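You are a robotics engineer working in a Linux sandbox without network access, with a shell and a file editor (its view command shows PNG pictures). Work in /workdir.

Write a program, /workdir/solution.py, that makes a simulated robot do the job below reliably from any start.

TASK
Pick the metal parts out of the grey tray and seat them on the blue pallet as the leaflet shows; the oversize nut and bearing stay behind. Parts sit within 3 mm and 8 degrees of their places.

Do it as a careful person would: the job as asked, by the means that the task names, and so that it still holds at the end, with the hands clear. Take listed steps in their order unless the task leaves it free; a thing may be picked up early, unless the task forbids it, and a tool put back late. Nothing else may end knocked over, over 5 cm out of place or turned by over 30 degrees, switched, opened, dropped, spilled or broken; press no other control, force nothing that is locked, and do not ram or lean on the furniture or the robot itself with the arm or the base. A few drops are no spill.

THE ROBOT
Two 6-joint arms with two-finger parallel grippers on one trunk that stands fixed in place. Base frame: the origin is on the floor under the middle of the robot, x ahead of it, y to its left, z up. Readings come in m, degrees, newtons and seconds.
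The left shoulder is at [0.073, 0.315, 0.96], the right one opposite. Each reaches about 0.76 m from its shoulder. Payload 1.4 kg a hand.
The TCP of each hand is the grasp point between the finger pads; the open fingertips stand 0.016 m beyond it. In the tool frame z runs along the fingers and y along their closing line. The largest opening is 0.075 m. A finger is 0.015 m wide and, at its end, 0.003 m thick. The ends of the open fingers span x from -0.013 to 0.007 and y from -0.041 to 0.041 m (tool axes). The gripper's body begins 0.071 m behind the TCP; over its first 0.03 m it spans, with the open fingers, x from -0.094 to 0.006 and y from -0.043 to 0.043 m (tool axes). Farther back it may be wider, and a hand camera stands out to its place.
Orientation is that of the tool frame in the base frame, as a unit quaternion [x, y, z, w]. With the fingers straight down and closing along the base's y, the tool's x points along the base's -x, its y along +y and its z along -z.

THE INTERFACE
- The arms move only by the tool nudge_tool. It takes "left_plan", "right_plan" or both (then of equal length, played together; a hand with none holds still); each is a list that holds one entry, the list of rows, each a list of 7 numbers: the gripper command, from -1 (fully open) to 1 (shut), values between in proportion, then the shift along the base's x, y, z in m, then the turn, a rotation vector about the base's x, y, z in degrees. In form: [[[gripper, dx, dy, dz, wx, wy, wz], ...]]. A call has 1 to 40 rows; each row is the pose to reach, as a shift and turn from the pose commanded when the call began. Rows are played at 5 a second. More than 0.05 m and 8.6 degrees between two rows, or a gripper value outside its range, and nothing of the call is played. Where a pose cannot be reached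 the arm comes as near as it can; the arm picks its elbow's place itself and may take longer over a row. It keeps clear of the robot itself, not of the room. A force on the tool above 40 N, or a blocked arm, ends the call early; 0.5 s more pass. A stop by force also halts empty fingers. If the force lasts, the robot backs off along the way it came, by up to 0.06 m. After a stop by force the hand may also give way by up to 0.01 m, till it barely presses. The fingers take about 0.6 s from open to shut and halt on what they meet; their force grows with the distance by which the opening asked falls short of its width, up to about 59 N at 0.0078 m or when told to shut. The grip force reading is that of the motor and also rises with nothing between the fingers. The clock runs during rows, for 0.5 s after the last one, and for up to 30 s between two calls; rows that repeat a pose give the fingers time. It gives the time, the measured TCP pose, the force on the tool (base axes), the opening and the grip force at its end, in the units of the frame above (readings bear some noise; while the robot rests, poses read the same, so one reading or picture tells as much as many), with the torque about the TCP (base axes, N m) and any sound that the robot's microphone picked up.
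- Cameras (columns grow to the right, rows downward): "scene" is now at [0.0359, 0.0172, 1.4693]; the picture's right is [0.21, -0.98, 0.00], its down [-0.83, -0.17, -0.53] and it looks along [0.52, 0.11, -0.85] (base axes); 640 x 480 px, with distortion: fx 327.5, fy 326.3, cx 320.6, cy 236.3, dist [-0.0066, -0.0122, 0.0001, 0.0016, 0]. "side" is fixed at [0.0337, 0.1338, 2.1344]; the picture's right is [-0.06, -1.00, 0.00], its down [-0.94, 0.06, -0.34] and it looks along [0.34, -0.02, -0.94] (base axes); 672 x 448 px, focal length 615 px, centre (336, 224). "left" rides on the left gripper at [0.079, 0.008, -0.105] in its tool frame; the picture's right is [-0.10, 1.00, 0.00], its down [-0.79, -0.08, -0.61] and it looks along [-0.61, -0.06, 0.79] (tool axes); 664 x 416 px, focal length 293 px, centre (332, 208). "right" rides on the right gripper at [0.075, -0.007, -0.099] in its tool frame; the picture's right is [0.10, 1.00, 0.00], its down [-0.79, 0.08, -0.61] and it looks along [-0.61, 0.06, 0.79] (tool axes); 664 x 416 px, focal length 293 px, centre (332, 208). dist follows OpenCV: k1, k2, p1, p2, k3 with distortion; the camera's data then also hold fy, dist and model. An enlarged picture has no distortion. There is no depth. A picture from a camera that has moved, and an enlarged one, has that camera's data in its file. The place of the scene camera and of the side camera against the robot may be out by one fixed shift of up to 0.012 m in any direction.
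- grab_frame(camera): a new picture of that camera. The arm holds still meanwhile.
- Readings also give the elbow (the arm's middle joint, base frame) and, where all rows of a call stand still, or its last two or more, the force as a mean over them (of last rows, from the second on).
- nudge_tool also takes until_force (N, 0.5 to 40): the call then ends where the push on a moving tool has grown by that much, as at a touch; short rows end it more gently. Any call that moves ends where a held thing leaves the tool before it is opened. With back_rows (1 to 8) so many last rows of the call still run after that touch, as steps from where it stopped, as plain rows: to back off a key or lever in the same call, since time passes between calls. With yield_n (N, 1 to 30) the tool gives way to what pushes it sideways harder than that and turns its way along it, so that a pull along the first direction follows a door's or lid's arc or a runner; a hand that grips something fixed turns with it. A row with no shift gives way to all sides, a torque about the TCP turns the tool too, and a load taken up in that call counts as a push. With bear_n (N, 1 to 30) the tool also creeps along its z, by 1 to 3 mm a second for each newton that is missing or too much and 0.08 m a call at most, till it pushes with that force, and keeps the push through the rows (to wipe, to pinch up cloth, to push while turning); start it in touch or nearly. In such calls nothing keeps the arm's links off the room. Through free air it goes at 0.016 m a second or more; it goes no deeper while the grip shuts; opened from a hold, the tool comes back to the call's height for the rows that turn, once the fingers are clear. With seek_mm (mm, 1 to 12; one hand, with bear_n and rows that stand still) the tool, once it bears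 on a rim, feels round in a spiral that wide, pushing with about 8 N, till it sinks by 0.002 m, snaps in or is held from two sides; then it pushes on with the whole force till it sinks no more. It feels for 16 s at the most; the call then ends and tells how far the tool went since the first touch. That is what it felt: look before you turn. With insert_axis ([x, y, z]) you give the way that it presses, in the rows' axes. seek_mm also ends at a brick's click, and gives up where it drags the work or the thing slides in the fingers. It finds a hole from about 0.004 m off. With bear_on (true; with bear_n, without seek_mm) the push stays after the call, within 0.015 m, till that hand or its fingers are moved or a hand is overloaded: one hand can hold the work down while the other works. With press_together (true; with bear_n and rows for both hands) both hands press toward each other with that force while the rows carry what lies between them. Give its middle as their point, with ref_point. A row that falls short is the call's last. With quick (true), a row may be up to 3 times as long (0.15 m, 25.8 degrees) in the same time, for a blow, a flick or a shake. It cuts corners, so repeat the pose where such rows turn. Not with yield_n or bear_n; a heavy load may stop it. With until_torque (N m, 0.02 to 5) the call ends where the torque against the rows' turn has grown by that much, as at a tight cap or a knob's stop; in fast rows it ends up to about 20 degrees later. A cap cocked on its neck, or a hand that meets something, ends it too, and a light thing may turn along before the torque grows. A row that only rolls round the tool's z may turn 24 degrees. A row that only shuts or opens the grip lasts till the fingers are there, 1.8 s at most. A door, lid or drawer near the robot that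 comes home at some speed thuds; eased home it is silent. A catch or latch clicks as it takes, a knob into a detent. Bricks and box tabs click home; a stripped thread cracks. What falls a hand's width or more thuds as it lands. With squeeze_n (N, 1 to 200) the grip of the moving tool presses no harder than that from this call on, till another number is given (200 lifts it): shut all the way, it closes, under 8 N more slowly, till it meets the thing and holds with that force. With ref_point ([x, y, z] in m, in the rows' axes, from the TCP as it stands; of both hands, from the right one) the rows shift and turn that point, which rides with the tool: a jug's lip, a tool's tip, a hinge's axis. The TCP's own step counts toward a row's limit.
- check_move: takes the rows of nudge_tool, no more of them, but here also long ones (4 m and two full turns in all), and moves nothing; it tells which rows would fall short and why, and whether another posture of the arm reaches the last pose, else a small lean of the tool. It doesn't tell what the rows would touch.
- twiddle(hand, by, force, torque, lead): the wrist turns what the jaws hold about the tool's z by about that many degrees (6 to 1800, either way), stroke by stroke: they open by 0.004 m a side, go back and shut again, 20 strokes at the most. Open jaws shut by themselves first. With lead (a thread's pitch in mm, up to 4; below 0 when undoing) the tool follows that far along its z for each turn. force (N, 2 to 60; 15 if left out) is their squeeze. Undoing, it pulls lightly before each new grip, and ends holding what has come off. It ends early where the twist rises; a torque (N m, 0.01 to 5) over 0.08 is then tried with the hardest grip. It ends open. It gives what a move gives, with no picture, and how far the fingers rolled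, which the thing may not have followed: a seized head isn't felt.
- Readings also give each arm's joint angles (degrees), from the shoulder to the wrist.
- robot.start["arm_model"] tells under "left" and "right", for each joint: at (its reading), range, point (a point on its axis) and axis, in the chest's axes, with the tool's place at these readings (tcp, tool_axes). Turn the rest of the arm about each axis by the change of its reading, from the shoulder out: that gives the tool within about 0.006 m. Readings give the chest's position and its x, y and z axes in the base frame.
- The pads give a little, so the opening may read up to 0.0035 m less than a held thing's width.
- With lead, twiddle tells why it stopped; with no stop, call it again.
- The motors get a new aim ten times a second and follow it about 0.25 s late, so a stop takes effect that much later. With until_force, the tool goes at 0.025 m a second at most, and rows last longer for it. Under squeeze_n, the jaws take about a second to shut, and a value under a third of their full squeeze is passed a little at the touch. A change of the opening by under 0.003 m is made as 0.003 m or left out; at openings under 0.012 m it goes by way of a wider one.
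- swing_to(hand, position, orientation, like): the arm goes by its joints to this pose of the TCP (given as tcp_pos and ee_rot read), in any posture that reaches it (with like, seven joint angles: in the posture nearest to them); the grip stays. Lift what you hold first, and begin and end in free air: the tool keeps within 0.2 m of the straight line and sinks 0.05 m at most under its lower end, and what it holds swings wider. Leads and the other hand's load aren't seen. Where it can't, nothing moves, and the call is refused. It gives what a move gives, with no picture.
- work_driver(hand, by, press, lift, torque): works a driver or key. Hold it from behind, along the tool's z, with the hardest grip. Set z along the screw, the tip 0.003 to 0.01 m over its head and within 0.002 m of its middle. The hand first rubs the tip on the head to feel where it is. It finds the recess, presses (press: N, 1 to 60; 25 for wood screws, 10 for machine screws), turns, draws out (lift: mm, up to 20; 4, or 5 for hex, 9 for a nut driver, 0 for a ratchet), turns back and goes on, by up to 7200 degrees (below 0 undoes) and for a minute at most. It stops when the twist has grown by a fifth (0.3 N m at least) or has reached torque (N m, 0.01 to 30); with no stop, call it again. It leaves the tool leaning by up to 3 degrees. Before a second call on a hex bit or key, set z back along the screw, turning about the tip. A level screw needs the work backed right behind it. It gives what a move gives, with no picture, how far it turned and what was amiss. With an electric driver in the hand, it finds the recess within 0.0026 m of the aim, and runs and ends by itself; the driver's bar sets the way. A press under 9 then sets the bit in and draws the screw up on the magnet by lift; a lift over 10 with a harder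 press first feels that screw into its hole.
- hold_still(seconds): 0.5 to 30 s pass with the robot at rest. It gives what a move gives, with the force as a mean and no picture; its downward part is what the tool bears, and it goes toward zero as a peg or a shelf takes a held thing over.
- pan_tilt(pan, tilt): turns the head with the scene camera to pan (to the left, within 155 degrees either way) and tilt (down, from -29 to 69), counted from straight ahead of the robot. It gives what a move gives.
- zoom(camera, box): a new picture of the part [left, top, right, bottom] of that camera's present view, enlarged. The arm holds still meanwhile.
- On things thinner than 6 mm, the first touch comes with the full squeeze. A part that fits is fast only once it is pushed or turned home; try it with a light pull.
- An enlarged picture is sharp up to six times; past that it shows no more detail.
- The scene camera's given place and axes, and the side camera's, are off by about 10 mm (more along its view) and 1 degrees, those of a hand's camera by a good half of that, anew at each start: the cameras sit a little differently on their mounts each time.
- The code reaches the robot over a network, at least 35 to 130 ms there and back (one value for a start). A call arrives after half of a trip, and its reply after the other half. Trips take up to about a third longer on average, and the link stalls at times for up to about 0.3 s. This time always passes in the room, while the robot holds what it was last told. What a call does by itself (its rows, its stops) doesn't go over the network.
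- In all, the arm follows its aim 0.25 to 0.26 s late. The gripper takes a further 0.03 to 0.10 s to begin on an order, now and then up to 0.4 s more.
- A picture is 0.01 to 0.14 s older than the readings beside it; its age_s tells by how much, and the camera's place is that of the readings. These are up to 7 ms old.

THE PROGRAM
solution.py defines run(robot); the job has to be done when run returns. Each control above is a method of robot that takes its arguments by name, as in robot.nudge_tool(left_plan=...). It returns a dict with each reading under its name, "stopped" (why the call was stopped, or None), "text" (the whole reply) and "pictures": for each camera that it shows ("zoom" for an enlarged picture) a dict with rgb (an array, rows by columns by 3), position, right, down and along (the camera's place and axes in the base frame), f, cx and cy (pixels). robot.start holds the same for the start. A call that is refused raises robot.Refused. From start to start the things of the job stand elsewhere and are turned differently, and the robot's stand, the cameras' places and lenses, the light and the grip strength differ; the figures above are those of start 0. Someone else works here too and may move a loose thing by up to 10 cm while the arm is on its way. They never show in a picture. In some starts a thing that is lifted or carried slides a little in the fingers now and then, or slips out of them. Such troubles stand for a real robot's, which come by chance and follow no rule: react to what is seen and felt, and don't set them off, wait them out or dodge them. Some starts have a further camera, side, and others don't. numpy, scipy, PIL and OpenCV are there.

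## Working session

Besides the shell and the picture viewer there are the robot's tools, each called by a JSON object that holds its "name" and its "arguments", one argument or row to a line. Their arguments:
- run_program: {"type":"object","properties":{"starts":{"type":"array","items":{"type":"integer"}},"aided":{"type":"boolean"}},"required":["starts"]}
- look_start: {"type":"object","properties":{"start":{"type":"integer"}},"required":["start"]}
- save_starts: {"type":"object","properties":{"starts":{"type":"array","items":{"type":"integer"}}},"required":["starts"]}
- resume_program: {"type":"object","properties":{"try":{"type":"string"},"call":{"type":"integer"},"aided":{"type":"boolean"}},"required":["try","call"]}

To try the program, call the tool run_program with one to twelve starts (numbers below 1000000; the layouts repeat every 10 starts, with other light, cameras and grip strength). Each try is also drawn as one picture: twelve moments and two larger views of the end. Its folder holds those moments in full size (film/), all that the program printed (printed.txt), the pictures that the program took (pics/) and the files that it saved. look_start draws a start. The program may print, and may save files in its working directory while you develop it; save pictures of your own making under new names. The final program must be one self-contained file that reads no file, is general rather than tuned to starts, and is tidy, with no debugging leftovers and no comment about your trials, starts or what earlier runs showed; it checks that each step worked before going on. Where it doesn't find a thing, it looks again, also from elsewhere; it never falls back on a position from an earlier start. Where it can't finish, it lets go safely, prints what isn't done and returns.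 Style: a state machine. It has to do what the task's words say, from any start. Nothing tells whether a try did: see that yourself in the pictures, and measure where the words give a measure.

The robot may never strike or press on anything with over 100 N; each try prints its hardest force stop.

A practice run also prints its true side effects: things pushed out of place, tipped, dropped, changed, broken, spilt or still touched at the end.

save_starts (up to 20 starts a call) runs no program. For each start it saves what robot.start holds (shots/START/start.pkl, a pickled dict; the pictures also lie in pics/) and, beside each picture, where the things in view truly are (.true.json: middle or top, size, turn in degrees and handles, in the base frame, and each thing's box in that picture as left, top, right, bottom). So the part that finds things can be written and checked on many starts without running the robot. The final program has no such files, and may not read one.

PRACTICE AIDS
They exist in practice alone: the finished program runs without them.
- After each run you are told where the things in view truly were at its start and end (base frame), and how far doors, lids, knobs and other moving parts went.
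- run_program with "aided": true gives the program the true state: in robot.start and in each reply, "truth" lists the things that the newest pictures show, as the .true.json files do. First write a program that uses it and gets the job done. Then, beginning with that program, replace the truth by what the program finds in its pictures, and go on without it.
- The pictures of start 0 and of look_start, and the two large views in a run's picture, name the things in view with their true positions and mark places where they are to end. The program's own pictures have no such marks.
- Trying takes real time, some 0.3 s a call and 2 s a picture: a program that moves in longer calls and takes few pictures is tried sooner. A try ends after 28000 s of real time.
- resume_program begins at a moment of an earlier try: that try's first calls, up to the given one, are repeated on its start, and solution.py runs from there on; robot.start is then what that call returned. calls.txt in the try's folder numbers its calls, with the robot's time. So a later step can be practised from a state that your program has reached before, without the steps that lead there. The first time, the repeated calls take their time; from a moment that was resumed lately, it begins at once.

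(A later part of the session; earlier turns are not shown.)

```bash
cd /workdir/dev; cat job.py
```

```text
# ---------------------------------------------------------------- the job

TRIES, FAULTS = 14, 10  # how often a seat is tried, and how often a state may break off
HEAD_POSES = [(0, 55), (0, 55), (0, 47), (14, 58), (-14, 58), (0, 64), (28, 50), (-28, 50)]


class Job:
    """The state machine: each state is a method that returns the next one, or None at the end.

    It begins with prepare, survey and calibrate. A part then goes through survey, choose, take, deliver, line_up,
    insert and back_off; where one grip cannot bring it to its seat, set_down lays it where a better one can.
    A part that is not seen leads to search, one that no grip fits to make_room and drag.
    Whatever goes wrong leads back to survey, which also checks every seat that should be filled.
    """

    def __init__(self, robot):
        self.link = Link(robot)
        self.arms, self.head, self.scene = self.link.arms, self.link.head, Scene(self.link.head)
        self.relief = self.planner = self.move = self.due = self.held = self.origin = self.goal = None
        self.tries, self.misses = collections.Counter(), collections.defaultdict(list)
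        self.deliveries = self.blind = self.faults = self.vain_searches = 0
        self.searched = self.second_round = False
        self.sought, self.dice = set(), np.random.default_rng(0)

    def run(self):
        state = self.prepare
        while state:
            if DEBUG: log(state.__name__)
            try:
                state = state()
            except (self.link.robot.Refused, ArithmeticError, LookupError, ValueError, cv2.error) as fault:
                if DEBUG: log('FAULT', _tb.format_exc())
                print(f"The state '{state.__name__}' broke off: {fault}")
                state = self.recover
        left = ", ".join(seat.kind.name for seat in self.open_seats())
        print(f"Not seated: {left}." if left else "All twelve parts are seated.")

    # ---- states

    def prepare(self):
        """Finds each hand's camera on its hand, and gets the arms out of the head camera's way."""
        for arm in self.arms:
            for turn in (-25, -10, -40):
                arm.swing(np.array([turn, -5, 88, 55, 90, 0]) * DEG)
                if arm.find_fingertips():
                    break
            arm.swing(PARK)
        self.head.turn(*HEAD_POSES[0])
        return self.survey

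    def survey(self):
        """Parks the arms and looks at the pallet, the tray and all the parts."""
        for arm in self.arms:
            self.park(arm)
        if self.held and not self.holding():
            return self.lose
        if not self.scene.survey([apply(arm.tool(), hand_points(arm, arm.opening)) for arm in self.arms], self.held):
            return self.look_round
        self.relief, self.searched = Relief(self.scene), False
        if not self.arms[0].sightings and not self.arms[1].sightings:
            return self.calibrate
        if not self.held:
            return self.choose
        self.planner = Planner(self.arms, self.scene, self.held, self.planner.seat, self.dice, self.planner.away_from)
        return self.deliver

    def look_round(self):
        """The tray or the pallet was not seen: looks again, then from other head poses, where the arms learn anew."""
        self.blind += 1
        if self.blind >= len(HEAD_POSES):
            return self.finish
        if HEAD_POSES[self.blind] != HEAD_POSES[self.blind - 1]:
            self.head.turn(*HEAD_POSES[self.blind])
            self.scene.wood = None
            for arm in self.arms:
                arm.sightings = []
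        return self.survey

    def calibrate(self):
        """Shows each arm the tray and the pallet from several postures, to learn the arm's errors."""
        for arm in self.arms:
            places = [self.scene.tray.frame[:3, 3], self.scene.pallet.frame[:3, 3]]
            for place, count in zip(sorted(places, key=lambda place: length(place - shoulder(arm.hand))), (5, 3)):
                for q in viewpoints(arm, self.relief, place, count):
                    if self.travel(arm, q, 44 * MM):
                        self.bearings(arm, self.scene.landmarks(), (9,) if len(arm.sightings) < 2 else (4, 9))
            self.park(arm)
        return self.survey if any(arm.sightings for arm in self.arms) else self.look_round

    def choose(self):
        """Takes the leaflet's first open step, and the easiest part for it; one that lies astray goes first."""
        seat = next((seat for seat in self.open_seats() if self.tries[seat] < TRIES), None)
        if seat is None:
            return self.finish
        parts = [part for part in self.scene.parts if part.kind in (seat.kind, UNKNOWN)]
        if seat.kind in self.scene.missing() and not self.searched and not (parts and seat in self.sought):
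            self.sought.add(seat)
            return self.search
        self.tries[seat] += 1
        dice = self.dice if self.tries[seat] > 2 else None
        astray = [part for part in parts if part.ground is not self.scene.foam or part.handled]
        untouched = [part for part in parts if part not in astray]
        for candidates, rough in itertools.product((astray, untouched), (False, True)):
            planners = [Planner(self.arms, self.scene, part, seat, dice) for part in candidates]
            moves = [(planner.taking(rough, self.misses[seat][1:]), planner) for planner in planners]
            self.move, self.planner = min(moves, key=lambda pair: pair[0].cost, default=(Move(), None))
            if self.move.cost < DEAD_END:
                if DEBUG: log(seat.kind.name, say(self.move))
                return self.take
        if DEBUG: log(seat.kind.name, len(parts), 'NONE')
        self.tries[seat] += 2
        for part in parts:
            part.doubted = True
        self.due = (astray or parts or [None])[0]
        return self.make_room if self.due else self.survey

    def make_room(self):
        """No grip fits the part that is due: picks a close neighbour of it to be laid aside."""
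        gaps = {part: length(part.middle - self.due.middle) - part.kind.shape.radius for part in self.scene.parts}
        for part in sorted(gaps, key=gaps.get):
            seat = next((seat for seat in self.open_seats() if seat.kind is part.kind), None)
            if seat and part is not self.due and gaps[part] < 0.055:
                self.planner = Planner(self.arms, self.scene, part, seat, away_from=self.due)
                self.move = self.planner.taking()
                if self.move.cost < DEAD_END:
                    if DEBUG: log(part.kind.name, say(self.move))
                    return self.take
        return self.drag

    def drag(self):
        """No neighbour is in the way of a grip: pulls the part into the open with the shut fingertips."""
        self.planner = Planner(self.arms, self.scene, self.due, None)
        pull = self.planner.best_pull()
        move = Move() if pull is None else self.planner.dragging(pull)
        if DEBUG: log('DRAG', pull if pull is None else pull * 1e3, move.cost < math.inf and say(move))
        if move.cost < math.inf:
            arm, top = move.arm, apply(self.due.frame, self.due.kind.shape.hull)[:, 2].max()
            rise = top + 4 * MM - apply(move.tool, TIP * Z)[2]
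            arm.aim_opening(0)
            aside = self.planner.leeway(arm, raised(move.tool, rise), hand_points(arm, 0))
            if self.hover(arm, pose(shift=aside) @ move.tool, rise + 0.06):
                tool = self.as_seen(arm, move.tool)
                arm.glide(pose(shift=aside + (rise + LIFT) * Z) @ tool)
                aim = arm.alight(raised(tool, rise), 0.01, 1.5 * MM, 3 * MM)
                if aim is not None:
                    arm.glide(raised(aim, -rise), pose(shift=pull - rise * Z) @ aim, pace=0.006)
                arm.glide(raised(arm.tool(), rise + LIFT))
        return self.survey

    def search(self):
        """Looks for missing parts on the tray's rim; then with the hands' cameras along its walls and on the pallet."""
        self.searched, wanted = True, self.scene.missing()
        self.scene.look_on_rim()
        nooks = [*self.scene.tray.nooks(self.head.whole.frame[:3, 3]), (self.scene.pallet.frame[:3, 3], 0 * X)]
        for place, wall in nooks:
            if self.scene.missing() != wanted:
                break
            for arm in sorted(self.arms, key=lambda arm: length(place - shoulder(arm.hand))):
                if any(self.travel(arm, q, 44 * MM) for q in viewpoints(arm, self.relief, place, 1, wall, self.dice)):
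                    self.comb(arm)
                    break
            for arm in self.arms:
                self.park(arm)
        self.vain_searches = self.vain_searches + 1 if self.scene.missing() == wanted else 0
        if self.vain_searches:
            self.scene.look_by_pallet()
        self.relief = Relief(self.scene)
        return self.choose

    def take(self):
        """Looks at the part from above, closes the fingers on it and lifts it.

        If the hand's camera keeps failing to make it out, every fourth try goes by what the head has just seen.
        """
        arm, grip, part = self.move.arm, self.move.grip, self.planner.part
        part.frame, part.doubted, misses = self.move.frame, True, self.misses[self.planner.seat]
        misses.append(self.move)
        arm.aim_opening(grip.opening)
        aside = self.planner.leeway(arm, self.move.tool, hand_points(arm, grip.opening))
        if DEBUG and aside.any(): log('ASIDE', aside * 1e3)
        if not self.hover(arm, pose(shift=aside) @ self.move.tool, 0.06):
            return self.survey
        offset = self.as_seen(arm, np.eye(4))
        seen = Part(part.kind, offset @ part.frame, part.ground, propped=part.propped)
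        view = self.scene.tray.screen(arm.look(seen.middle + corners([0.035] * 3)), offset)
        fit = Fit(seen.frame, 1.0) if part.kind is UNKNOWN else refit(seen, view, 16 * MM, 10 * DEG, sink=1.2 * MM)
        if DEBUG: note('take', part.kind.name, view, seen, fit, (fit.frame - seen.frame)[:3, 3] * 1e3)
        if fit.share < 0.33 and len(misses) % 4:
            return self.survey
        tool = (seen.frame if fit.share < 0.33 else fit.frame) @ grip.frame
        if aside.any():
            arm.glide(pose(shift=aside + LIFT * Z) @ tool)
        if arm.alight(tool, LIFT, 2.5 * MM, 2 * MM) is None:
            return self.back_off
        shift = step_between(tool, arm.tool())[:3] * [1, 0, 1]
        arm.set_opening(0)
        if part.kind is UNKNOWN:
            grip.width = max(arm.opening, 12 * MM)
        if DEBUG: log('grip', round(arm.opening * 1e3, 1), 'off', step_between(tool, arm.tool())[:3] * 1e3)
        if not self.holding():
            return self.back_off
        misses.clear()
        self.scene.parts.remove(part)
        self.held, self.origin, self.deliveries = Part(part.kind, part.frame), part.frame, 0
        self.move.grip = Grip(grip.frame @ pose(shift=shift), grip.width, rough=grip.rough)
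        aside = self.planner.leeway(arm, self.move.tool, self.bulk(arm))
        if DEBUG and aside.any(): log('ASIDE', aside * 1e3)
        arm.glide(raised(arm.tool(), LIFT), *[pose(shift=aside + LIFT * Z) @ arm.tool()] * bool(aside.any()))
        return self.deliver

    def deliver(self):
        """Carries the part to its seat or, if this grip does not get it there, to a bare place or its old one."""
        arm, grip = self.move.arm, self.move.grip
        if not self.holding():
            return self.lose
        self.deliveries += 1
        if self.deliveries > 1:
            self.planner.dice = self.dice
        move = self.planner.placing(arm, grip, to_seat=self.deliveries <= 3)
        if DEBUG: log(say(move))
        if self.deliveries > 9:
            return self.let_go
        if move.cost == math.inf or self.deliveries > 7:
            move = Move(DEAD_END, arm, grip, self.origin)
        if not (self.hover(arm, move.tool, 0.055 if move.seat else 0.04) and self.holding()):
            return self.deliver
        self.move = move
        return self.line_up if move.seat else self.set_down

    def set_down(self):
        """Lowers the part onto the bare place under it."""
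        arm, frame = self.move.arm, self.move.frame
        tool = self.as_seen(arm, frame) @ self.move.grip.frame
        if not (arm.glide(raised(tool, LIFT), raised(tool, 5 * MM)) and self.holding()):
            return self.deliver
        arm.glide(raised(tool, -4 * MM), pace=0.005)
        if DEBUG: log('down', (arm.tool() - tool)[:3, 3] * 1e3)
        foot = apply(frame, self.held.kind.shape.hull)[:, 2].min()
        part = Part(self.held.kind, frame, min(self.scene.grounds, key=lambda ground: abs(ground.height - foot)))
        part.handled, part.doubted = True, self.move.grip.rough
        self.scene.parts.append(part)
        return self.back_off

    def let_go(self):
        """No good place can be reached: lowers the part onto whatever is under it."""
        arm = self.move.arm
        tools = raised(arm.tool(), -np.arange(0, 0.3, 2 * MM))
        free = (self.planner.relief.clearance(tools, self.bulk(arm)) > 0) & ~np.isnan(arm.solve(tools, 0.0)[:, 0])
        arm.glide(tools[max(np.argmin(free) - 1, 0)])
        return self.back_off

    def line_up(self):
        """Brings the part just over its seat, as the hand's camera sees both."""
        arm, seat, pallet = self.move.arm, self.move.seat, self.scene.pallet
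        for last in (False, True):
            self.measure_grip()
            offset = self.bearings(arm, [pallet, *pallet.seated()], least=35 if last else 10)
            if not self.holding():
                return self.lose
            if offset is None:
                return self.survey
            self.goal = offset @ self.move.tool
            if self.planner.seating(arm, self.move.grip).cost == math.inf:
                return self.deliver
            if not (last or arm.glide(raised(self.goal, seat.entry + 7 * MM))):
                return self.deliver
        return self.insert

    def insert(self):
        """Lowers the part into its seat; where it stays on top, tries again a little to each side."""
        arm, seat = self.move.arm, self.move.seat
        aim = arm.alight(raised(self.goal, seat.entry + 4 * MM), 0.01, 1.2 * MM, 4 * MM)
        twists = about(Z, np.array([1, 1, -1, -1, 1, -1, 0]) * 3 * DEG * bool(seat.kind.sides))
        for shift in [] if aim is None else [0 * X, *circle(3.2 * MM, 6)[0]]:
            over = pose(shift=shift) @ aim
            pushed = raised(over, -seat.entry - 4 * MM - PUSH)
            arm.glide(*[over] * bool(shift.any()), pushed, pace=0.006)
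            if DEBUG: log('in', (arm.tool() - self.goal)[:3, 3] * 1e3)
            if (arm.tool() - self.goal)[2, 3] > 1.2 * MM and self.holding():
                arm.glide(*turned(pose(shift=[*circle(3 * MM, 6)[0], 0 * X]) @ pushed, twists))
                if DEBUG: log('wiggled', (arm.tool() - self.goal)[:3, 3] * 1e3)
            if not self.holding():
                break
            if (arm.tool() - self.goal)[2, 3] < max(3.2 * MM, 0.4 * seat.entry):
                seat.filled = True
                return self.back_off
            arm.glide(raised(over, 2 * MM))
        if not self.holding():
            return self.lose
        arm.glide(raised(self.goal, seat.entry + LIFT))
        return self.deliver

    def lose(self):
        """The part has left the fingers: lifts them before they open. The survey tells if it fell into its seat."""
        if DEBUG: log('LOST', self.held.kind.name, round(self.move.arm.opening * 1e3, 1), self.move.arm.tool()[:3, 3] * 1e3)
        if self.move.seat:
            self.move.seat.filled = True
        self.move.arm.glide(raised(self.move.arm.tool(), LIFT))
        return self.back_off

    def back_off(self):
        """Stops pressing, lets go and lifts the fingers clear."""
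        arm = self.move.arm
        arm.follow([arm.q])
        arm.set_opening(self.move.grip.opening)
        self.held = None
        arm.glide(raised(arm.tool(), LIFT))
        self.relief = Relief(self.scene)
        return self.survey

    def recover(self):
        """A state broke off: looks at everything anew or, after too many such faults, only lets go."""
        self.faults += 1
        if self.faults < FAULTS:
            return self.survey
        return self.let_go if self.held and self.faults < FAULTS + 3 else None

    def finish(self):
        """Lays down what is still held, and goes back once to the steps that failed."""
        if self.held:
            self.deliveries = max(self.deliveries, 3)
            return self.deliver
        if self.second_round or self.blind >= len(HEAD_POSES) or not self.open_seats():
            return None
        self.second_round, self.tries = True, collections.Counter(dict.fromkeys(self.open_seats(), TRIES // 2))
        return self.survey

    # ---- steps that states share

    def open_seats(self):
        return [seat for seat in self.scene.pallet.seats if not seat.filled]

    def holding(self):
        return self.move.grip.holds(self.move.arm.opening)

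    def load(self, arm):
        """Points on what the arm holds, in its tool's frame."""
        held = self.held and arm is self.move.arm
        return apply(inv(self.move.grip.frame), self.held.kind.shape.hull[::2]) if held else np.zeros((0, 3))

    def bulk(self, arm):
        return np.vstack([hand_points(arm, max(arm.opening, arm.aimed_opening())), self.load(arm)])

    def travel(self, arm, goal, wanted=14 * MM, relief=None, most_lack=0.59):
        """Swings an arm to these readings, if there is a way with room enough; tells whether it got there."""
        stops, lack = route(arm, relief or self.relief, goal, self.bulk(arm), wanted)
        if DEBUG and lack > 0.3: log('ROUTE LACKS', round(lack, 2))
        return lack <= most_lack and arm.swing(*stops)

    def hover(self, arm, tool, height):
        q = arm.solve(raised(tool, LIFT), 0.0)
        return not np.isnan(q[0]) and self.travel(arm, perch(arm, q, tool[2, 3] + height), relief=self.planner.relief)

    def park(self, arm):
        if np.abs(arm.q - PARK).max() > 3 * DEG:
            if any(self.travel(arm, PARK, 24 * MM, most_lack=1) if self.relief else arm.swing(PARK) for _ in range(3)):
                arm.settle(PARK)

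    def look(self, arm):
        """A whole picture of a hand's camera that knows what hides things in it, and what is too far off to tell."""
        view = arm.look()
        view.mask_off(view.silhouette(apply(arm.tool(), self.load(arm)), 3 * MM), beyond=0.55)
        return view

    def bearings(self, arm, things, reaches=(3, 7), least=100):
        """Corrects an arm by what its camera sees of known things; gives how far off they still seem, or None.

        It takes at least that many points on their edges; where few are in sight, nearly all have to be found.
        """
        view = self.look(arm)
        middle = np.r_[arm.tool()[:2, 3], self.scene.deck.height]
        group = Group([thing for thing in things if length(thing.frame[:3, 3] - middle) < 0.6], pose(shift=middle))
        for reach in reaches if group.members else ():
            fit = sight(group, view, arm.tool(), reach)
            if DEBUG: note('pallet', '', view, group, fit, step_between(arm.tool(), fit.frame @ inv(group.frame) @ arm.tool()) * np.repeat([1e3, 1 / DEG], 3), fit.count)
            if fit.count > least and fit.share > np.interp(fit.count, [40, 100], [0.85, 0.55]):
                return arm.learn(group.frame, view, fit)
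        return None

    def as_seen(self, arm, frame):
        """A pose in the scene, corrected for what is left of the arm's errors where it now stands."""
        offset = self.bearings(arm, self.scene.landmarks())
        return frame if offset is None else offset @ frame

    def comb(self, arm):
        """Sweeps all that the hand's camera sees for missing parts; after vain searches a poorer likeness will do."""
        back = inv(self.as_seen(arm, np.eye(4)))

        def corrected(view):
            view.frame = back @ view.frame
            return view

        def closeup(place):
            return corrected(arm.look(place + corners([0.045, 0.045, 0.01])))

        whole = corrected(self.look(arm))
        for ground in self.scene.grounds:
            self.scene.sweep(ground, whole, closeup, LIKENESS * 0.75 ** min(self.vain_searches, 2))

    def measure_grip(self):
        """Finds the held part in the hand's camera; it can only have slid on the pads, or turned about their line."""
        arm, grip, part = self.move.arm, self.move.grip, self.held
        tool, shape = arm.tool(), part.kind.shape
        part.frame = tool @ inv(grip.frame)
        view = arm.look(part.middle + corners([shape.radius + 0.012] * 2 + [shape.height / 2 + 0.01]))
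        for other in self.scene.pallet.seated():
            if 0 < view.inside(other.middle)[2] < view.inside(part.middle)[2]:
                view.mask_off(other.cover(view, 2 * MM))
        slides = grid(span(6 * MM, 1.5 * MM), [0], span(6 * MM, 1.5 * MM))
        frames = [tool @ pose(rot(turn * Y), PAD + slides) @ pose(shift=-PAD) @ inv(grip.frame)
                  for turn in span(12 * DEG, 4 * DEG)]
        scores = np.concatenate([rank(part, view, group, 0.8 * MM) for group in frames])
        covariance = hinged(grip.frame @ pose(shift=PAD), [2 * MM, 0.5 * MM, 2 * MM, 0.01, 0.04, 0.015])
        fits = [fit_edges(part, view, start, covariance, [2, 1.2, 0.8, 0.6], part.frame)
                for start in [part.frame, *distinct(np.concatenate(frames), scores, 2, 3 * MM, 0.02)]]
        fit = max(fits, key=lambda fit: fit.share * (1.1 if fit is fits[0] else 1))
        if DEBUG: note('held', part.kind.name, view, part, fit, step_between(tool @ pose(shift=PAD), fit.frame @ grip.frame @ pose(shift=PAD)) * np.repeat([1e3, 1 / DEG], 3))
        if fit.share > 0.35:
            self.move.grip = Grip(inv(fit.frame) @ tool, grip.width)


def run(robot):
    Job(robot).run()
```

```bash
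cd /workdir/dev; cp good_054.py ../solution.py; export OMP_NUM_THREADS=1; python lg.py 057_start195 | cut -c1-220 | head -150
```

```text
== 057_start195
|calibrate| P.91[-4 5 14 0 1 -1] P.91 |ROUTE LACKS 0.6| P.91 |ROUTE LACKS 0.6| P.96 P.89 P.92 P.94[-8 3 14 -2 -1 -2] P.90 P.97 P.97 P.89 P.93 P.93 P.92 
68 screw L6.6 a90 t3 j-57 @0.35,0.37,0.82 P.85 T.82 . g16.6 > L6.5 a90 t3 j63 @0.26,-0.08,0.76 P.98 d-0 
90 screw R3.5 a54 t-31 j18 @0.26,-0.09,0.76 P.83 T.81 . g16.6 > R2.6 a54 t55 j-2 seat |DROP screw edge [-136.5 76. -0. ]| |lose| |LOST screw 0.0 [ 554.7 -269.2 839.2]| |sits screw 0.08 1.12 0.91 2.36 4.1| |sits screw 0.0
142 screw L10.8 a-90 t-3 j-87 @0.35,0.09,0.82 P.84 T.56 . g16.6 > L9.5 a-90 t-3 j80 @0.38,-0.09,0.76 P.93 d0 |sits screw 0.10 1.22 0.92 1.85 4.05| |sits screw 0.10 1.33 0.93 0.98 2.1| 
166 screw R5.9 a-54 t31 j-2 @0.38,-0.09,0.76 P.89 T.81 . g16.5 > R4.4 a-54 t-55 j77 seat H.84 P.82 H.85 P.82 . i-1 |sits screw 0.11 1.3 0.93 0.88 2.2| |search| P.90 P.89 P.89 |swept table None 0.0 [646.8 43.5 761.9]| P.8
222 screw 1 NONE |make_room| |drag| |DRAG None False| |sits screw 0.10 1.3 0.93 1.04 1.88| |search| P.89 |swept table None 0.0 [653.4 62.2 761.9]| P.86 P.87 |swept table None 0.0 [652.6 57. 761.9]| P.85 P.92 |swept table
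257 screw 1 NONE |make_room| |drag| |DRAG None False| |sits screw 0.10 1.28 0.93 0.95 1.95| |search| P.89 P.87 P.91 |swept table None 0.0 [657.9 40.2 761.9]| |swept table None 0.0 [632.5 -55.9 761.9]| P.84 |swept table N
291 screw 1 NONE |make_room| |drag| |DRAG None False| |sits screw 0.10 1.27 0.93 0.9 1.93| |search| P.88 |swept table ('screw', 86) 0.11 [175.7 333.5 761.9]| |swept table None 0.0 [ 275.5 -144.7 761.9]| P.87 P.89 |swept 
330 screw 1 NONE |make_room| |drag| |DRAG None False| |swept table None 0.0 [ 581.5 -225. 761.9]| |sits screw 0.10 1.26 0.93 0.9 2.0| |search| P.90 |swept table None 0.0 [633.4 158.1 761.9]| |swept table None 0.0 [ 193.6
368 screw 1 NONE |make_room| |drag| |DRAG None False| |swept table None 0.0 [ 581.5 -225. 761.9]| |sits screw 0.10 1.23 0.93 1.07 1.89| 
372 bush R1.8 a32 t32 j6 @0.37,0.19,0.82 P.86 T.92 . g20.6 > R0.9 a32 t31 j8 seat H.87 P.93 H.89 P.90 ..... i-0 |sits screw 0.11 1.28 0.93 0.98 1.82| 
402 bush L3.3 a0 t0 j-98 @0.44,0.36,0.82 P.84 T.90 . g20.6 > L3.0 a0 t0 j1 @0.29,-0.10,0.75 P.99 P.99 d-2 |sits screw 0.10 1.25 0.93 0.97 1.92| 
424 bush R0.0 a0 t0 j5 @0.29,-0.10,0.75 P.91 T.76 . g20.7 > R0.0 a0 t0 j2 seat H.73 P.91 H.83 P.95 . i-0 |sits screw 0.08 1.07 0.93 1.17 1.58| 
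447 collar R1.6 a21 t22 j-26 @0.45,0.10,0.82 P.88 T.81 ... g30.4[0 -0 3] > R0.5 a21 t21 j34 seat H.94[-2 0 -5 -0 0 0] P.83 H.90 P.88 . i-0 |sits screw 0.11 1.33 0.92 1.01 1.87| 
477 collar R1.9 a32 t32 j-20 @0.30,0.22,0.82 P.86 T.85 . g30.3 > R0.9 a32 t32 j3 seat H.93 P.94 H.90 P.96 ... i-1 |swept table None 0.0 [ 581.5 -225. 761.9]| |sits screw 0.06 0.34 0.92 1.21 0.79| 
507 pulley L3.0 a0 t-1 j12 @0.37,0.26,0.82 P.85 T.61 . g0.0 |swept table None 0.0 [ 581.5 -225. 761.9]| |sits screw 0.06 0.64 0.92 1.13 0.39| 
523 pulley L3.0 a0 t0 j-15 @0.34,0.36,0.82 P.86 T.71 . g20.7 > L3.0 a0 t0 j1 @0.29,-0.10,0.75 P.97 P.96 d-1 |sits screw 0.06 0.19 0.92 1.01 0.51| 
545 pulley R1.4 a-11 t-11 j44 @0.28,-0.10,0.75 P.86 T.70 . g20.7 > R0.9 a-11 t-11 j-23 seat H.81 P.81 H.83 P.82 . i-2 |swept table None 0.0 [ 581.5 -225. 761.9]| |sits screw 0.06 0.71 0.92 1.0 0.23| 
569 bearing L3.3 a0 t0 j0 @0.30,0.29,0.82 P.86 T.92 . g45.7 > L3.3 a0 t0 j1 @0.29,-0.10,0.75 P.96 P.96 d-2 |swept table None 0.0 [ 581.5 -225. 761.9]| |sits screw 0.09 1.17 0.92 1.26 1.76| 
592 bearing R0.3 a11 t12 j-18 @0.28,-0.10,0.75 P.91 T.84 . g46.0 > R0.2 a11 t11 j42 seat H.84 P.88 H.90 P.88 ... i1 w2 |sits screw 0.06 0.4 0.92 1.07 0.53| 
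619 nut L3.0 a0 t0 j-52 @0.29,0.35,0.82 |ROUTE LACKS 0.6| |sits screw 0.06 0.23 0.92 1.07 0.55| 
623 nut L3.0 a0 t0 j-53 @0.29,0.35,0.82 |ROUTE LACKS 0.6| |sits screw 0.06 0.84 0.92 1.04 0.36| 
627 nut L7.0 a21 t21 j-4 @0.45,0.23,0.82 P.87 T.88 . g22.9 > L5.7 a21 t21 j39 @0.36,-0.10,0.75 P.82 d2 |sits screw 0.06 0.25 0.92 1.2 0.44| 
649 nut R1.5 a-11 t-12 j38 @0.36,-0.11,0.75 P.86 T.84 . g23.1 > R2.3 a-11 t-11 j-55 seat H.79 P.84 H.87 P.74 . i1 |sits screw 0.07 0.55 0.92 0.95 0.56| 
673 nut L3.1 a0 t0 j-52 @0.29,0.35,0.82 |ROUTE LACKS 0.6| |sits screw 0.09 1.16 0.92 0.83 0.96| 
677 nut L3.1 a0 t0 j-52 @0.29,0.35,0.82 |ROUTE LACKS 0.6| |swept table None 0.0 [ 581.5 -225. 761.9]| |sits screw 0.11 1.38 0.92 1.0 1.64| 
682 nut L7.6 a0 t0 j-52 @0.29,0.35,0.82 |ROUTE LACKS 0.6| |sits screw 0.11 1.38 0.92 0.84 1.43| 
686 nut L6.7 a11 t12 j57 @0.29,0.35,0.82 P.89 T.80 . g23.1 > L5.8 a11 t11 j39 @0.31,-0.06,0.75 P.83 d-0 |sits screw 0.09 1.2 0.92 0.81 0.98| 
708 nut R1.7 a-11 t-12 j47 @0.31,-0.06,0.75 P.81 T.78 . g23.1 > R1.2 a-11 t-12 j-3 seat H.91 P.80 H.94 P.80 . i2 w2 |sits screw 0.09 1.11 0.92 0.98 1.5| 
733 key R0.4 a0 t0 j39 @0.30,0.10,0.82 P.89 T.72 . g19.2 > R0.3 a0 t0 j-4 seat H.87 P.84 H.82 P.86 . i0 |sits screw 0.11 1.31 0.93 0.96 1.76| 
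759 key L3.9 a11 t12 j-23 @0.44,0.29,0.82 P.89 T.93 . g19.1 > L3.4 a11 t11 j28 @0.43,-0.06,0.75 P.86 d1 |swept table None 0.0 [ 581.7 -225.4 761.9]| |sits screw 0.10 1.37 0.92 0.99 1.81| 
782 key R0.3 a0 t0 j43 @0.43,-0.06,0.75 P.87 T.55 . g19.2 > R0.3 a0 t0 j-5 seat |DROP key edge [137.2 -28.5 0. ]| > R1.3 a0 t0 j-5 seat H.41[7 0 5 0 1 1] P.89 H.59 P.91 .. i-1 |sits screw 0.10 1.33 0.93 0.95 1.74| |finis
844 screw 1 NONE |make_room| |drag| |DRAG None False| |sits screw 0.10 1.33 0.93 1.07 1.88| |search| P.92 P.91 P.86 P.92 |swept table None 0.0 [783.4 58.8 761.9]| P.86 |swept table None 0.0 [ 637.7 -294. 761.9]| |swept t
876 screw 1 NONE |make_room| |drag| |DRAG None False| |swept table None 0.0 [ 581.7 -225.4 761.9]| |sits screw 0.10 1.35 0.92 0.96 1.87| |search| P.93 P.00 P.31[-12 15 16 -4 0 -1] P.89 P.87 |swept table None 0.0 [642.4 2
910 screw 1 NONE |make_room| |drag| |DRAG None False| |swept table None 0.0 [ 581.5 -225. 761.9]| |sits screw 0.10 1.34 0.93 0.96 1.81| |finish|
```

```bash
cd /workdir/dev; cat find.py
```

```text
# ---------------------------------------------------------------- finding things in pictures

LIKENESS = 0.3  # the least score with which a part has to explain a patch


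def disc(radius):
    return cv2.getStructuringElement(cv2.MORPH_ELLIPSE, (2 * int(round(radius)) + 1,) * 2)


def opened(mask, radius):
    return cv2.morphologyEx(mask.astype(np.uint8), cv2.MORPH_OPEN, disc(radius)).astype(bool)


def colours(view):
    return cv2.GaussianBlur(view.rgb / np.float32(255), (0, 0), 1).transpose(2, 0, 1)


def tint(view):
    """Each pixel's colour, whatever its brightness: the logarithms of red and green over blue."""
    light = np.log(view.smooth(1.0) + 0.004)
    return light[..., :2] - light[..., 2:]


def blue_mask(view):
    red, green, blue = colours(view)
    return (blue - red > np.maximum(0.42 * blue, 0.15)) & (blue > green)


def warm_mask(view, least=0.6):
    """Bronze, brass and the red seal."""
    red, _, blue = colours(view)
    return (red - blue > least * red) & (red > 0.15)


def wood_mask(view, wood):
    """The pixels that have the table's colour, lit or in shade."""
    red, green = (tint(view) - np.log(wood[:2] / wood[2])).transpose(2, 0, 1)
    return (np.abs(red) < 0.45) & (np.abs(green - 0.55 * red) < 0.16) & (view.smooth(1.0)[..., 0] > 0.25 * wood[0])


def gloom_mask(view, wood):
    """The pixels that could be the table in deep shade, where it looks redder."""
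    red = tint(view)[..., 0] - math.log(wood[0] / wood[2])
    return (red > 0) & (red < 1.3) & (view.smooth(1.0)[..., 0] < 0.5 * wood[0])


def patches(mask, scale, least=70e-6):
    """The mask's patches of at least that area (square metres), largest first; scale is in pixels per metre."""
    mask = cv2.morphologyEx(opened(mask, 1.1 * MM * scale).astype(np.uint8), cv2.MORPH_CLOSE, disc(3 * MM * scale))
    _, labels, stats, _ = cv2.connectedComponentsWithStats(mask)
    areas = stats[1:, cv2.CC_STAT_AREA]
    return [labels == label + 1 for label in np.argsort(-areas) if areas[label] > least * scale ** 2]


def footprint(view, patch, height):
    """The middle, the long side and the heading of a patch that lies at this height."""
    flat = view.on_plane(np.argwhere(patch)[:, ::-1], height)[:, :2]
    middle, sides, angle = cv2.minAreaRect(flat.astype(np.float32))
    return np.array([*middle, height]), sorted(sides), (angle + (90 if sides[1] > sides[0] else 0)) * DEG


def pallet_guesses(view, height=None):
    """Rough poses of the pallet, from the largest blue patches; without a height, their size tells their distance."""
    eye = view.frame[:3, 3]
    for patch in patches(blue_mask(view), 1 / MM)[:3]:
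        middle, sides, yaw = footprint(view, patch, eye[2] - 1)
        drop = (Pallet.LENGTH + Pallet.WIDTH + 0.012) / sum(sides) if height is None else eye[2] - height
        yield pose(rot(yaw * Z), eye + drop * (middle - eye))


def tray_guesses(view, height, wood):
    """Rough poses of the tray: a bright rim with dark inside it and the table round it."""
    cell, xs, ys = 6 * MM, np.arange(0.0, 1.1, 6 * MM), np.arange(-0.9, 0.9, 6 * MM)
    pixels = view.pixels(grid(xs, ys, [height])).reshape(len(xs), len(ys), 2).astype(np.float32)
    bright = np.log(view.sample(pixels, 1.0).mean(-1) + 0.01)
    table = cv2.remap(wood_mask(view, wood).astype(np.float32), pixels[..., 0], pixels[..., 1], cv2.INTER_NEAREST)
    found = []
    for yaw in np.arange(-90, 90, 3) * DEG:
        local = np.abs(grid(span(0.3, cell), span(0.3, cell), [0]) @ rot(yaw * Z))[:, :2]
        beyond = (local - np.array(Tray.OUTER) / 2).max(1).reshape(len(span(0.3, cell)), -1)
        rim, inside, round_it = (band / band.sum() for band in (
            (beyond > -0.014) & (beyond < 0), (beyond > -0.04) & (beyond < -0.016), (beyond > 0.003) & (beyond < 0.03)))
        score = cv2.filter2D(bright, -1, rim - inside) + cv2.filter2D(table, -1, round_it - rim - inside)
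        row, column = np.unravel_index(score.argmax(), score.shape)
        found.append((score.max(), pose(rot(yaw * Z), [xs[row], ys[column], height])))
    scores, frames = (np.array(column) for column in zip(*found))
    yield from distinct(frames, scores, 3, 0.03, 0.2)


def fit_large(model, view, starts, covariance, prior=None):
    """The best fit of the pallet, the tray or a group from these rough poses."""
    fits = [fit_edges(model, view, start, covariance, [9, 6, 4, 3, 2, 1.5, 1, 0.8], prior) for start in starts]
    return max(fits, key=lambda fit: fit.count)


class Group:
    """Several things as one model with this frame."""

    def __init__(self, things, frame):
        self.frame = frame
        self.members = [(thing, inv(frame) @ thing.frame) for thing in things]

    def edges(self, eye):
        edges = Edges()
        for thing, frame in self.members:
            own, axes = thing.edges(apply(inv(frame), eye)), frame[:3, :3].T
            edges.add(apply(frame, own.points), own.along @ axes, own.out @ axes, own.look, own.seen, own.weight)
        edges.done()
        for thing, frame in self.members:
            if isinstance(thing, Tray):
                edges.seen = edges.seen & ~thing.hides(apply(inv(frame), edges.points), apply(inv(frame), eye))
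        return edges


def sight(group, view, tool, reach):
    """Fits a group in the picture of a hand's camera, whose line of sight may be off by reach (degrees)."""
    eye, axes = view.frame[:3, 3], view.frame[:3, :3]
    turns = axes @ rot(grid(span(reach, 1), span(reach, 1), span(reach / 2, 4)) * DEG) @ axes.T
    nearer = np.outer(span(reach * 4 * MM, 0.012), -Z)
    frames = (pose(turns, eye + nearer[:, None]) @ pose(shift=-eye) @ group.frame).reshape(-1, 4, 4)
    starts = [group.frame, *distinct(frames, rank(group, view, frames, 3 * MM), 3, 0.01, 0.05)]
    covariance = hinged(inv(group.frame) @ tool, [reach * 2.5 * MM] * 3 + [reach / 4 * DEG] * 3)
    return fit_large(group, view, starts, covariance, group.frame)


def head_surplus(frame, view, odd):
    """How much wider a screw in this pose looks at its head than at its tip, in a map of what is not the ground."""
    across = span(11 * MM, 0.5 * MM)[:, None] * unit(np.cross(Z, apply(inv(frame), view.frame[:3, 3])))
    widths = []
    for height in (50 * MM, 6 * MM):
        points = apply(frame, (height + span(3 * MM, MM))[:, None, None] * Z + across)
        if view.hides(points.reshape(-1, 3)).any():
            return 6 * MM
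        section = cv2.remap(odd, view.pixels(points).astype(np.float32), None, cv2.INTER_LINEAR).mean(0)
        widths.append((2 * section > section.max() + min(section[0], section[-1])).sum() * 0.5 * MM)
    return widths[0] - widths[1]


def fit_gleam(part, view, reach, turn):
    """Fits a lying screw, seen from the side. Its outline mirrors the ground, so the band along its top has to tell."""
    light = view.smooth(1.0) + 0.004
    near = view.silhouette(part.middle + circle(0.045, 8)[0]) & part.ground.region(view)
    if not near.any():
        return Fit(part.frame)
    change = np.log(light / np.median(light[near], 0))
    odd = np.clip(np.maximum(np.abs(change[..., 2] - change[..., 0]) / 0.7, change.mean(-1) / 1.4), 0, 1)
    odd = cv2.morphologyEx(odd, cv2.MORPH_TOPHAT, np.ones([int(0.012 * view.scale(part.middle)) * 2 + 1] * 2))
    fit = Fit(part.frame)
    for reach, step, turns in ((reach, 1.5 * MM, span(turn, 5 * DEG)), (1.5 * MM, 0.3 * MM, span(4 * DEG, DEG))):
        blurred = cv2.GaussianBlur(odd, (0, 0), max(0.5, (step / 2 + 0.3 * MM) * view.scale(part.middle)))
        start = fit.frame
        centre = apply(start, part.kind.middle)
        shifts = pose(shift=grid(span(reach, step), span(reach, step), [0]) + centre)
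        for angle in turns:
            frames = shifts @ pose(rot(angle * Z)) @ pose(shift=-centre) @ start
            frame, means = frames[len(frames) // 2], []
            for points in part.kind.shape.gleam(apply(inv(frame), view.frame[:3, 3]), part.up):
                pixels = view.pixels(apply(frames, points[~view.hides(apply(frame, points))])).astype(np.float32)
                total = cv2.remap(blurred, pixels, None, cv2.INTER_LINEAR).sum(1) if pixels.size else 0
                means.append(total / max(len(points), 1))
            scores = np.broadcast_to(means[0] - means[1], len(frames))
            if scores.max() > fit.share:
                fit = Fit(frames[scores.argmax()], scores.max())
    return Fit(fit.frame, fit.share * np.interp(head_surplus(fit.frame, view, odd) / MM, [-4, 3], [0.4, 1]))


def refit(part, view, reach, turn=0.0, sink=0.7 * MM):
    """The best fit of a part within a reach (m) and a turn of its supposed pose; a mostly hidden one counts less."""
    lying, long = abs(part.up[2]) < 0.9, part.kind.name == "screw"
    if lying and long and facing(part.middle, part.frame[:3, 2], view.frame[:3, 3]) < 0.72:
        return fit_gleam(part, view, reach, turn)
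    turns = span(turn, (5 if long else 10) * DEG) if part.kind.sides or lying else [0.0]
    covariance = spread(part.up, 5 * MM, 4 * MM if part.propped else sink, 0.3, 0.2 if part.propped else 0.01)
    starts = [*search(part, view, part.frame, part.middle, reach, 2 * MM, turns, 2 + long), part.frame]
    fit = max((fit_edges(part, view, start, covariance, [2.5, 1.5, 1]) for start in starts), key=lambda fit: fit.count)
    edges = part.edges(apply(inv(fit.frame), view.frame[:3, 3]))
    hidden = view.hides(apply(fit.frame, edges.points[edges.seen])).mean()
    return Fit(fit.frame, fit.share * min(1, 2.5 * (1 - hidden)))


def colour_match(kind, view, mask):
    """How well the colour under a mask suits a kind, from 0 to 1."""
    warm = warm_mask(view, 0.42 if kind.hue else 0.6) & mask
    if warm.sum() < 0.15 * mask.sum():
        return 1.0 if kind.hue is None else 0.3
    red, green, _ = colours(view)
    return 0.3 + 0.7 * math.exp(-((np.median(green[warm] / red[warm]) - (kind.hue or 2)) / 0.2) ** 2)


def explain(view, patch, ground, kind, tip):
    """The scores and poses with which a part of this kind, at this tip, explains a patch of the picture."""
    middle, sides, heading = footprint(view, patch, ground.height + 10 * MM)
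    size, match = max(2 * kind.shape.radius, kind.shape.height), colour_match(kind, view, patch)
    if not 0.6 * size < sides[1] < size + 0.04 or match < 0.4:
        return
    light, upright, propped = np.sqrt(view.smooth(1.0).max(-1)) * patch, abs(math.cos(tip)) > 0.9, tip not in kind.rests
    turn = 10 * DEG if size > 0.05 else 30 * DEG if upright else 90 * DEG
    yaws = np.arange(0, 360, 60 if propped and size < 0.05 else 360 if upright and not propped else 180) * DEG
    for yaw in heading + yaws + (kind.name == "screw") * math.pi / 2:
        part = Part(kind, kind.resting(tip, yaw, middle - 10 * MM * Z), ground, propped=propped)
        eye = view.frame[:3, 3]
        part.frame[:2, 3] += ((eye - middle) * (part.middle[2] - middle[2]) / (eye[2] - middle[2]))[:2]
        fit = refit(part, view, 10 * MM, turn)
        part.frame = fit.frame
        part.propped = propped and not part.stands_flat()
        cover = part.cover(view, 0.5 * MM)
        explained, filled = light[cover].sum() / light.sum(), patch[cover].sum() / max(cover.sum(), 1)
        score = match * fit.share * explained ** 2 * min(1, 2 * filled) * (0.8 if part.propped else 1)
        if DEBUG: note('identify', kind.name, view, part, fit, np.array([match, explained, filled, score, tip / DEG]))
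        yield score, part


def identify(view, patch, ground, kinds):
    """The best score for a patch, and the part that has it: as it usually rests, else otherwise, else aslant."""
    found = [(0.0, None)]
    for tips in (lambda kind: kind.rests[:1], lambda kind: kind.rests[1:], lambda kind: kind.leans):
        if max(score for score, _ in found) < 0.55:
            found += [pair for kind in kinds for tip in tips(kind) for pair in explain(view, patch, ground, kind, tip)]
    return max(found, key=lambda pair: pair[0])


class Ground:
    """A level face that parts can rest on; region(view) masks it, foreign(view, region) what has not its colour."""

    def __init__(self, name, region, foreign):
        self.name, self.region, self.foreign, self.height = name, region, foreign, None

    def things(self, view):
        region = self.region(view)
        return region & self.foreign(view, region) if region.any() else region


class Scene:
    """What is known of the table and the things on it, in the head camera's levelled frame."""

    def __init__(self, head):
        self.head, self.pallet, self.tray = head, Pallet(), Tray()
        self.grounds = (Ground("tray", self.foam_region, self.not_foam),
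                        Ground("pallet", self.deck_region, lambda view, _: ~blue_mask(view)),
                        Ground("table", self.table_region, self.not_table))
        self.foam, self.deck, self.table = self.grounds
        self.parts, self.lumps, self.hands = [], [], []
        self.wood = self.outline = self.bare = self.tall = self.held = None

    def survey(self, hands, held=None):
        """Looks at everything anew; hands are the outlines of the parked grippers. Tells whether it found enough."""
        whole, self.hands, self.held = self.head.look(), hands, held
        if self.wood is None and not self.find_level(whole):
            return False
        if not (self.locate(self.pallet, pallet_guesses(whole, self.deck.height), *self.pallet.seated())
                and self.locate(self.tray, tray_guesses(whole, self.table.height + Tray.HEIGHT, self.wood))):
            return False
        self.tray.screen(self.tray.view)
        for seat in self.pallet.seats:
            seat.filled = seat.filled and (self.sits(seat, self.pallet.view) or self.sits(seat))
        self.map_table(whole)
        self.find_parts()
        return True

    def find_level(self, whole):
        """Levels the head camera by the tray's rim, and learns the table's height and colour."""
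        for pallet in pallet_guesses(whole):
            box = apply(pallet, self.pallet.box)
            wood = np.median(whole.smooth(1.0)[whole.silhouette(box, 0.04) & ~whole.silhouette(box, 0.01)], 0) + 0.004
            for guess in tray_guesses(whole, pallet[2, 3] - Pallet.HEIGHT + Tray.HEIGHT, wood):
                view = self.head.look(apply(guess, self.tray.box * [1.1, 1.1, 1]))
                fit, covariance = Fit(guess), spread(Z, 0.03, 0.03, 0.1, 0.1)
                for _ in range(2):
                    shifts = np.outer([0, -0.025, 0.025, -0.05, 0.05], fit.frame[:3, 3] - view.frame[:3, 3])
                    fit = fit_large(self.tray, view, pose(shift=shifts) @ fit.frame, covariance)
                if DEBUG: note('locate', 'level', view, self.tray, fit)
                if fit.share > 0.8:
                    self.wood, self.tray.frame = wood, self.head.level(fit.frame)
                    self.table.height = self.tray.frame[2, 3] - Tray.HEIGHT
                    self.foam.height = self.tray.frame[2, 3] - Tray.DEPTH
                    self.deck.height = self.table.height + Pallet.HEIGHT
                    return True
        return False

    def locate(self, thing, guesses, *riders):
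        """Finds the pallet or the tray, with what rides on it: where it was, or else near one of the guesses."""
        model, best, view = Group([thing, *riders], thing.frame) if riders else thing, Fit(None, 0.5), None
        for guess in itertools.chain([] if thing.frame is None else [thing.frame], guesses):
            close = self.head.look(apply(guess, thing.box * [1.1, 1.1, 1]))
            starts = [guess] if guess is thing.frame else [guess, guess @ pose(rot(math.pi * Z))]
            for _ in range(2):
                fit = fit_large(model, close, starts, spread(Z, 0.03, 0.02 * MM, 0.1, 0.0002))
                starts = [raised(levelled(fit.frame), guess[2, 3] - fit.frame[2, 3])]
            if DEBUG: note('locate', type(thing).__name__, close, model, fit)
            if fit.share > best.share:
                best, view = Fit(starts[0], fit.share), close
            if best.share > 0.64:
                break
        if view:
            thing.frame, thing.view = best.frame, view
        return view is not None

    def sits(self, seat, view=None):
        """Whether a picture, or else a close-up, shows the seat's part in it rather than cocked on its edge."""
        part, shape = self.pallet.part_in(seat), seat.kind.shape
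        view = view or self.head.closeup(part.middle)
        fit = fit_edges(part, view, part.frame, spread(Z, 2 * MM, 1 * MM, 0.06, 0.03), [2.5, 1.5, 1])
        rival = refit(Part(seat.kind, part.frame, sunk=part.sunk, propped=True), view, 8 * MM, 30 * DEG)
        crown = shape.hull[shape.hull[:, 2] > shape.height - 1.5 * MM]
        wanted, *found = view.pixels(apply(np.array([part.frame, fit.frame, rival.frame]), crown))
        off, rival_off = length(found - wanted).max(1) / view.scale(part.middle)
        top = view.silhouette(apply(part.frame, crown))
        if DEBUG: note('sits', seat.kind.name, view, part, fit, off * 1e3, blue_mask(view)[top].mean(), rival.share / max(fit.share, 0.01), rival_off * 1e3)
        return (fit.share > 0.4 and off < 2.2 * MM and blue_mask(view)[top].sum() < 0.4 * top.sum()
                and (rival.share < 1.15 * fit.share or rival_off < 2.8 * MM))

    def landmarks(self):
        """All that has sure edges, which a loose screw has not."""
        loose = [part for part in self.parts if part.kind.name not in ("screw", "unknown")]
        return [self.pallet, self.tray, *self.pallet.seated(), *loose]

    def fixtures(self, view, margin):
        """A mask of the tray and of the pallet with all that can stand on it."""
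        pallet = self.pallet.box + np.outer(self.pallet.box[:, 2] == 0, 0.015 * Z)
        return np.any([view.silhouette(apply(self.tray.frame, self.tray.box), margin),
                       view.silhouette(apply(self.pallet.frame, pallet), margin),
                       *(part.cover(view, margin) for part in self.pallet.seated())], 0)

    def grippers(self, view):
        return np.any([view.silhouette(hand, 0.04) for hand in self.hands], 0)

    def map_table(self, whole):
        """Finds the table's outline, its bare places, and what stands tall on it."""
        fixtures = self.fixtures(whole, 6 * MM)
        wood = wood_mask(whole, self.wood)
        top = patches(opened(wood, 2) | fixtures, 1 / MM)[0]
        self.outline = whole.on_plane(cv2.convexHull(np.argwhere(top & wood)[:, ::-1])[:, 0], self.table.height)
        other = whole.silhouette(self.outline) & ~top & ~self.grippers(whole)
        self.bare, self.tall = top & wood & ~fixtures, opened(other, 0.04 * whole.scale(self.pallet.frame[:3, 3]))
        self.tall = cv2.dilate(self.tall.astype(np.uint8), disc(12)).astype(bool) & other

    def foam_region(self, view):
        return (view.silhouette(self.tray.outline(Tray.FOAM, Tray.DEPTH, -3 * MM))
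                & view.silhouette(self.tray.outline(Tray.INNER, 0, -2 * MM)))

    def deck_region(self, view):
        features = np.any([view.silhouette(hull, 1.5 * MM) for hull in self.pallet.features()], 0)
        return view.silhouette(apply(self.pallet.frame, self.pallet.box * [0.98, 0.97, 0])) & ~features

    def table_region(self, view):
        inland = self.outline - 0.015 * unit(self.outline - self.outline.mean(0))
        return view.silhouette(inland) & ~self.fixtures(view, 3 * MM)

    @staticmethod
    def not_foam(view, region):
        light = view.smooth(1.5).max(-1)
        return (light > 2.6 * np.median(light[region]) + 0.004) | warm_mask(view)

    def not_table(self, view, region):
        wood = np.median(view.smooth(1.0)[region], 0) + 0.004
        gloom = gloom_mask(view, wood) & view.silhouette(self.tray.outline(Tray.OUTER, Tray.HEIGHT, 0.025))
        return ~(wood_mask(view, wood) | gloom | self.grippers(view))

    def missing(self):
        """The kinds of which fewer parts are known than the kit has."""
        known = [part.kind for part in self.parts + self.pallet.seated() + [self.held] if part]
        return [kind for kind in KINDS.values() if known.count(kind) < kind.count]

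    def still_there(self, part):
        views = {self.foam: self.tray.view, self.deck: self.pallet.view}
        view = views.get(part.ground) or self.head.closeup(part.middle)
        fit = refit(part, view, 8 * MM, 10 * DEG)
        if part.handled or part.shift_to(fit.frame) > 2 * MM:
            part.frame = fit.frame
        cover = part.cover(view)
        things = part.ground.things(view) & cover
        if DEBUG: note('still', part.kind.name, view, part, fit, things.sum() / cover.sum())
        return fit.share > 0.4 and things.sum() > 0.2 * cover.sum() and colour_match(part.kind, view, things) > 0.4

    def find_parts(self):
        self.parts, self.lumps = [part for part in self.parts if not part.doubted and self.still_there(part)], []
        for ground, view in zip(self.grounds, (self.tray.view, self.pallet.view, self.head.whole)):
            if self.missing():
                self.lumps += self.sweep(ground, view, self.head.closeup)
        for seat in self.pallet.seats:
            if not seat.filled and seat.kind in self.missing():
                seat.filled = self.sits(seat, self.pallet.view)
        for kind, under in itertools.product(self.missing(), self.parts):
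            if kind in self.missing() and under.kind.can_bear(kind):
                top = np.r_[under.middle[:2], apply(under.frame, under.kind.shape.hull)[:, 2].max()]
                self.look_on_top(kind, self.head.closeup(top), top, under.kind.shape.radius, under.ground)

    def look_on_rim(self):
        """Looks for missing parts all along the top of the tray's wall."""
        tops = apply(self.tray.frame, rectangle(*np.add(Tray.OUTER, Tray.INNER) / 2, (8, 11), 0.015)[0])
        for kind, top in itertools.product(self.missing(), tops):
            if kind in self.missing() and kind.leans.size:
                self.look_on_top(kind, self.tray.view, top, 0.02, self.foam)

    def look_by_pallet(self):
        """Adds, as an unknown part, what lies or leans against a side of the pallet."""
        frame, box = self.pallet.frame, self.pallet.box
        verge = apply(frame, box + np.sign(box) * [0.035, 0.035, 0])
        hulls = [apply(frame, box), apply(self.tray.frame, self.tray.box), *self.pallet.features()]
        view = self.head.look(verge)
        region = view.silhouette(verge) & ~np.any([view.silhouette(hull, 2.5 * MM) for hull in hulls], 0)
        ground = Ground("verge", lambda _: region & view.silhouette(self.outline), self.not_table)
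        ground.height = self.table.height
        for patch in self.strays(ground, view):
            middle, sides, _ = footprint(view, patch, self.table.height + 12 * MM)
            place = apply(inv(frame), middle) * [1, 1, 0]
            axis = np.argmax((np.abs(place) - box.max(0))[:2])
            if DEBUG: log('  by pallet', place * 1e3, np.array(sides) * 1e3)
            place[axis] = math.copysign(max(box[:, axis].max() + 11 * MM, abs(place[axis]) - 8 * MM), place[axis])
            if sides[0] > 5 * MM and sides[1] < 0.08:
                self.parts.append(Part(UNKNOWN, frame @ pose(shift=place - Pallet.HEIGHT * Z), self.table))
                self.parts[-1].doubted = True
                return

    def look_on_top(self, kind, view, top, reach, ground):
        """Adds a part of this kind if one lies flat within reach of a place on top of another thing."""
        part = Part(kind, kind.resting(0.0, 0.0, top), ground)
        fit = refit(part, view, reach, 90 * DEG)
        part.frame, part.propped = fit.frame, True
        if DEBUG and fit.share > .55: log('  on top', kind.name, top * 1e3, round(fit.share, 2))
        if fit.share > (0.6 if kind.hue else 0.7) and colour_match(kind, view, part.cover(view)) > 0.4:
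            self.parts.append(part)

    def strays(self, ground, view):
        """The patches on a ground that neither a known part nor the camera's own hand explains."""
        mask = ground.things(view)
        for part in self.parts:
            mask &= ~part.cover(view, 2.5 * MM)
        mask[mask] = ~view.hides(view.on_plane(np.argwhere(mask)[:, ::-1], ground.height))
        return patches(mask, view.scale(view.on_plane(view.size / 2, ground.height)))

    def sweep(self, ground, view, closeup, least=LIKENESS):
        """Takes a close look at each stray patch on a ground, and adds the missing parts; gives the other lumps."""
        found, lumps = [], []
        for patch in self.strays(ground, view):
            middle, sides, _ = footprint(view, patch, ground.height + 10 * MM)
            if sides[1] > 0.12 or sides[0] < 6 * MM or any(length(part.middle - middle) < 0.02 for part in self.parts):
                continue
            close = self.tray.screen(closeup(middle))
            near = close.silhouette(middle + circle(sides[1] / 2, 8)[0])
            sharp = max(self.strays(ground, close), key=lambda mask: (mask & near).sum(), default=~near)
            score, part = identify(close, sharp, ground, self.missing()) if (sharp & near).any() else (0.0, None)
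            found.append((score, part, (middle, sides[1] / 2)))
        for score, part, lump in sorted(found, key=lambda item: -item[0]):
            if DEBUG and (score < .55 or abs(part.up[2] - math.cos(part.kind.rests[0])) > .1): log('  swept', ground.name, part and (part.kind.name, round(math.degrees(math.acos(np.clip(part.up[2], -1, 1))))), round(score, 2), lump[0] * 1e3)
            if score < least or part.kind not in self.missing():
                lumps.append(lump)
            elif all(length(other.middle - part.middle) > 0.012 for other in self.parts):
                self.parts.append(part)
        return lumps
```

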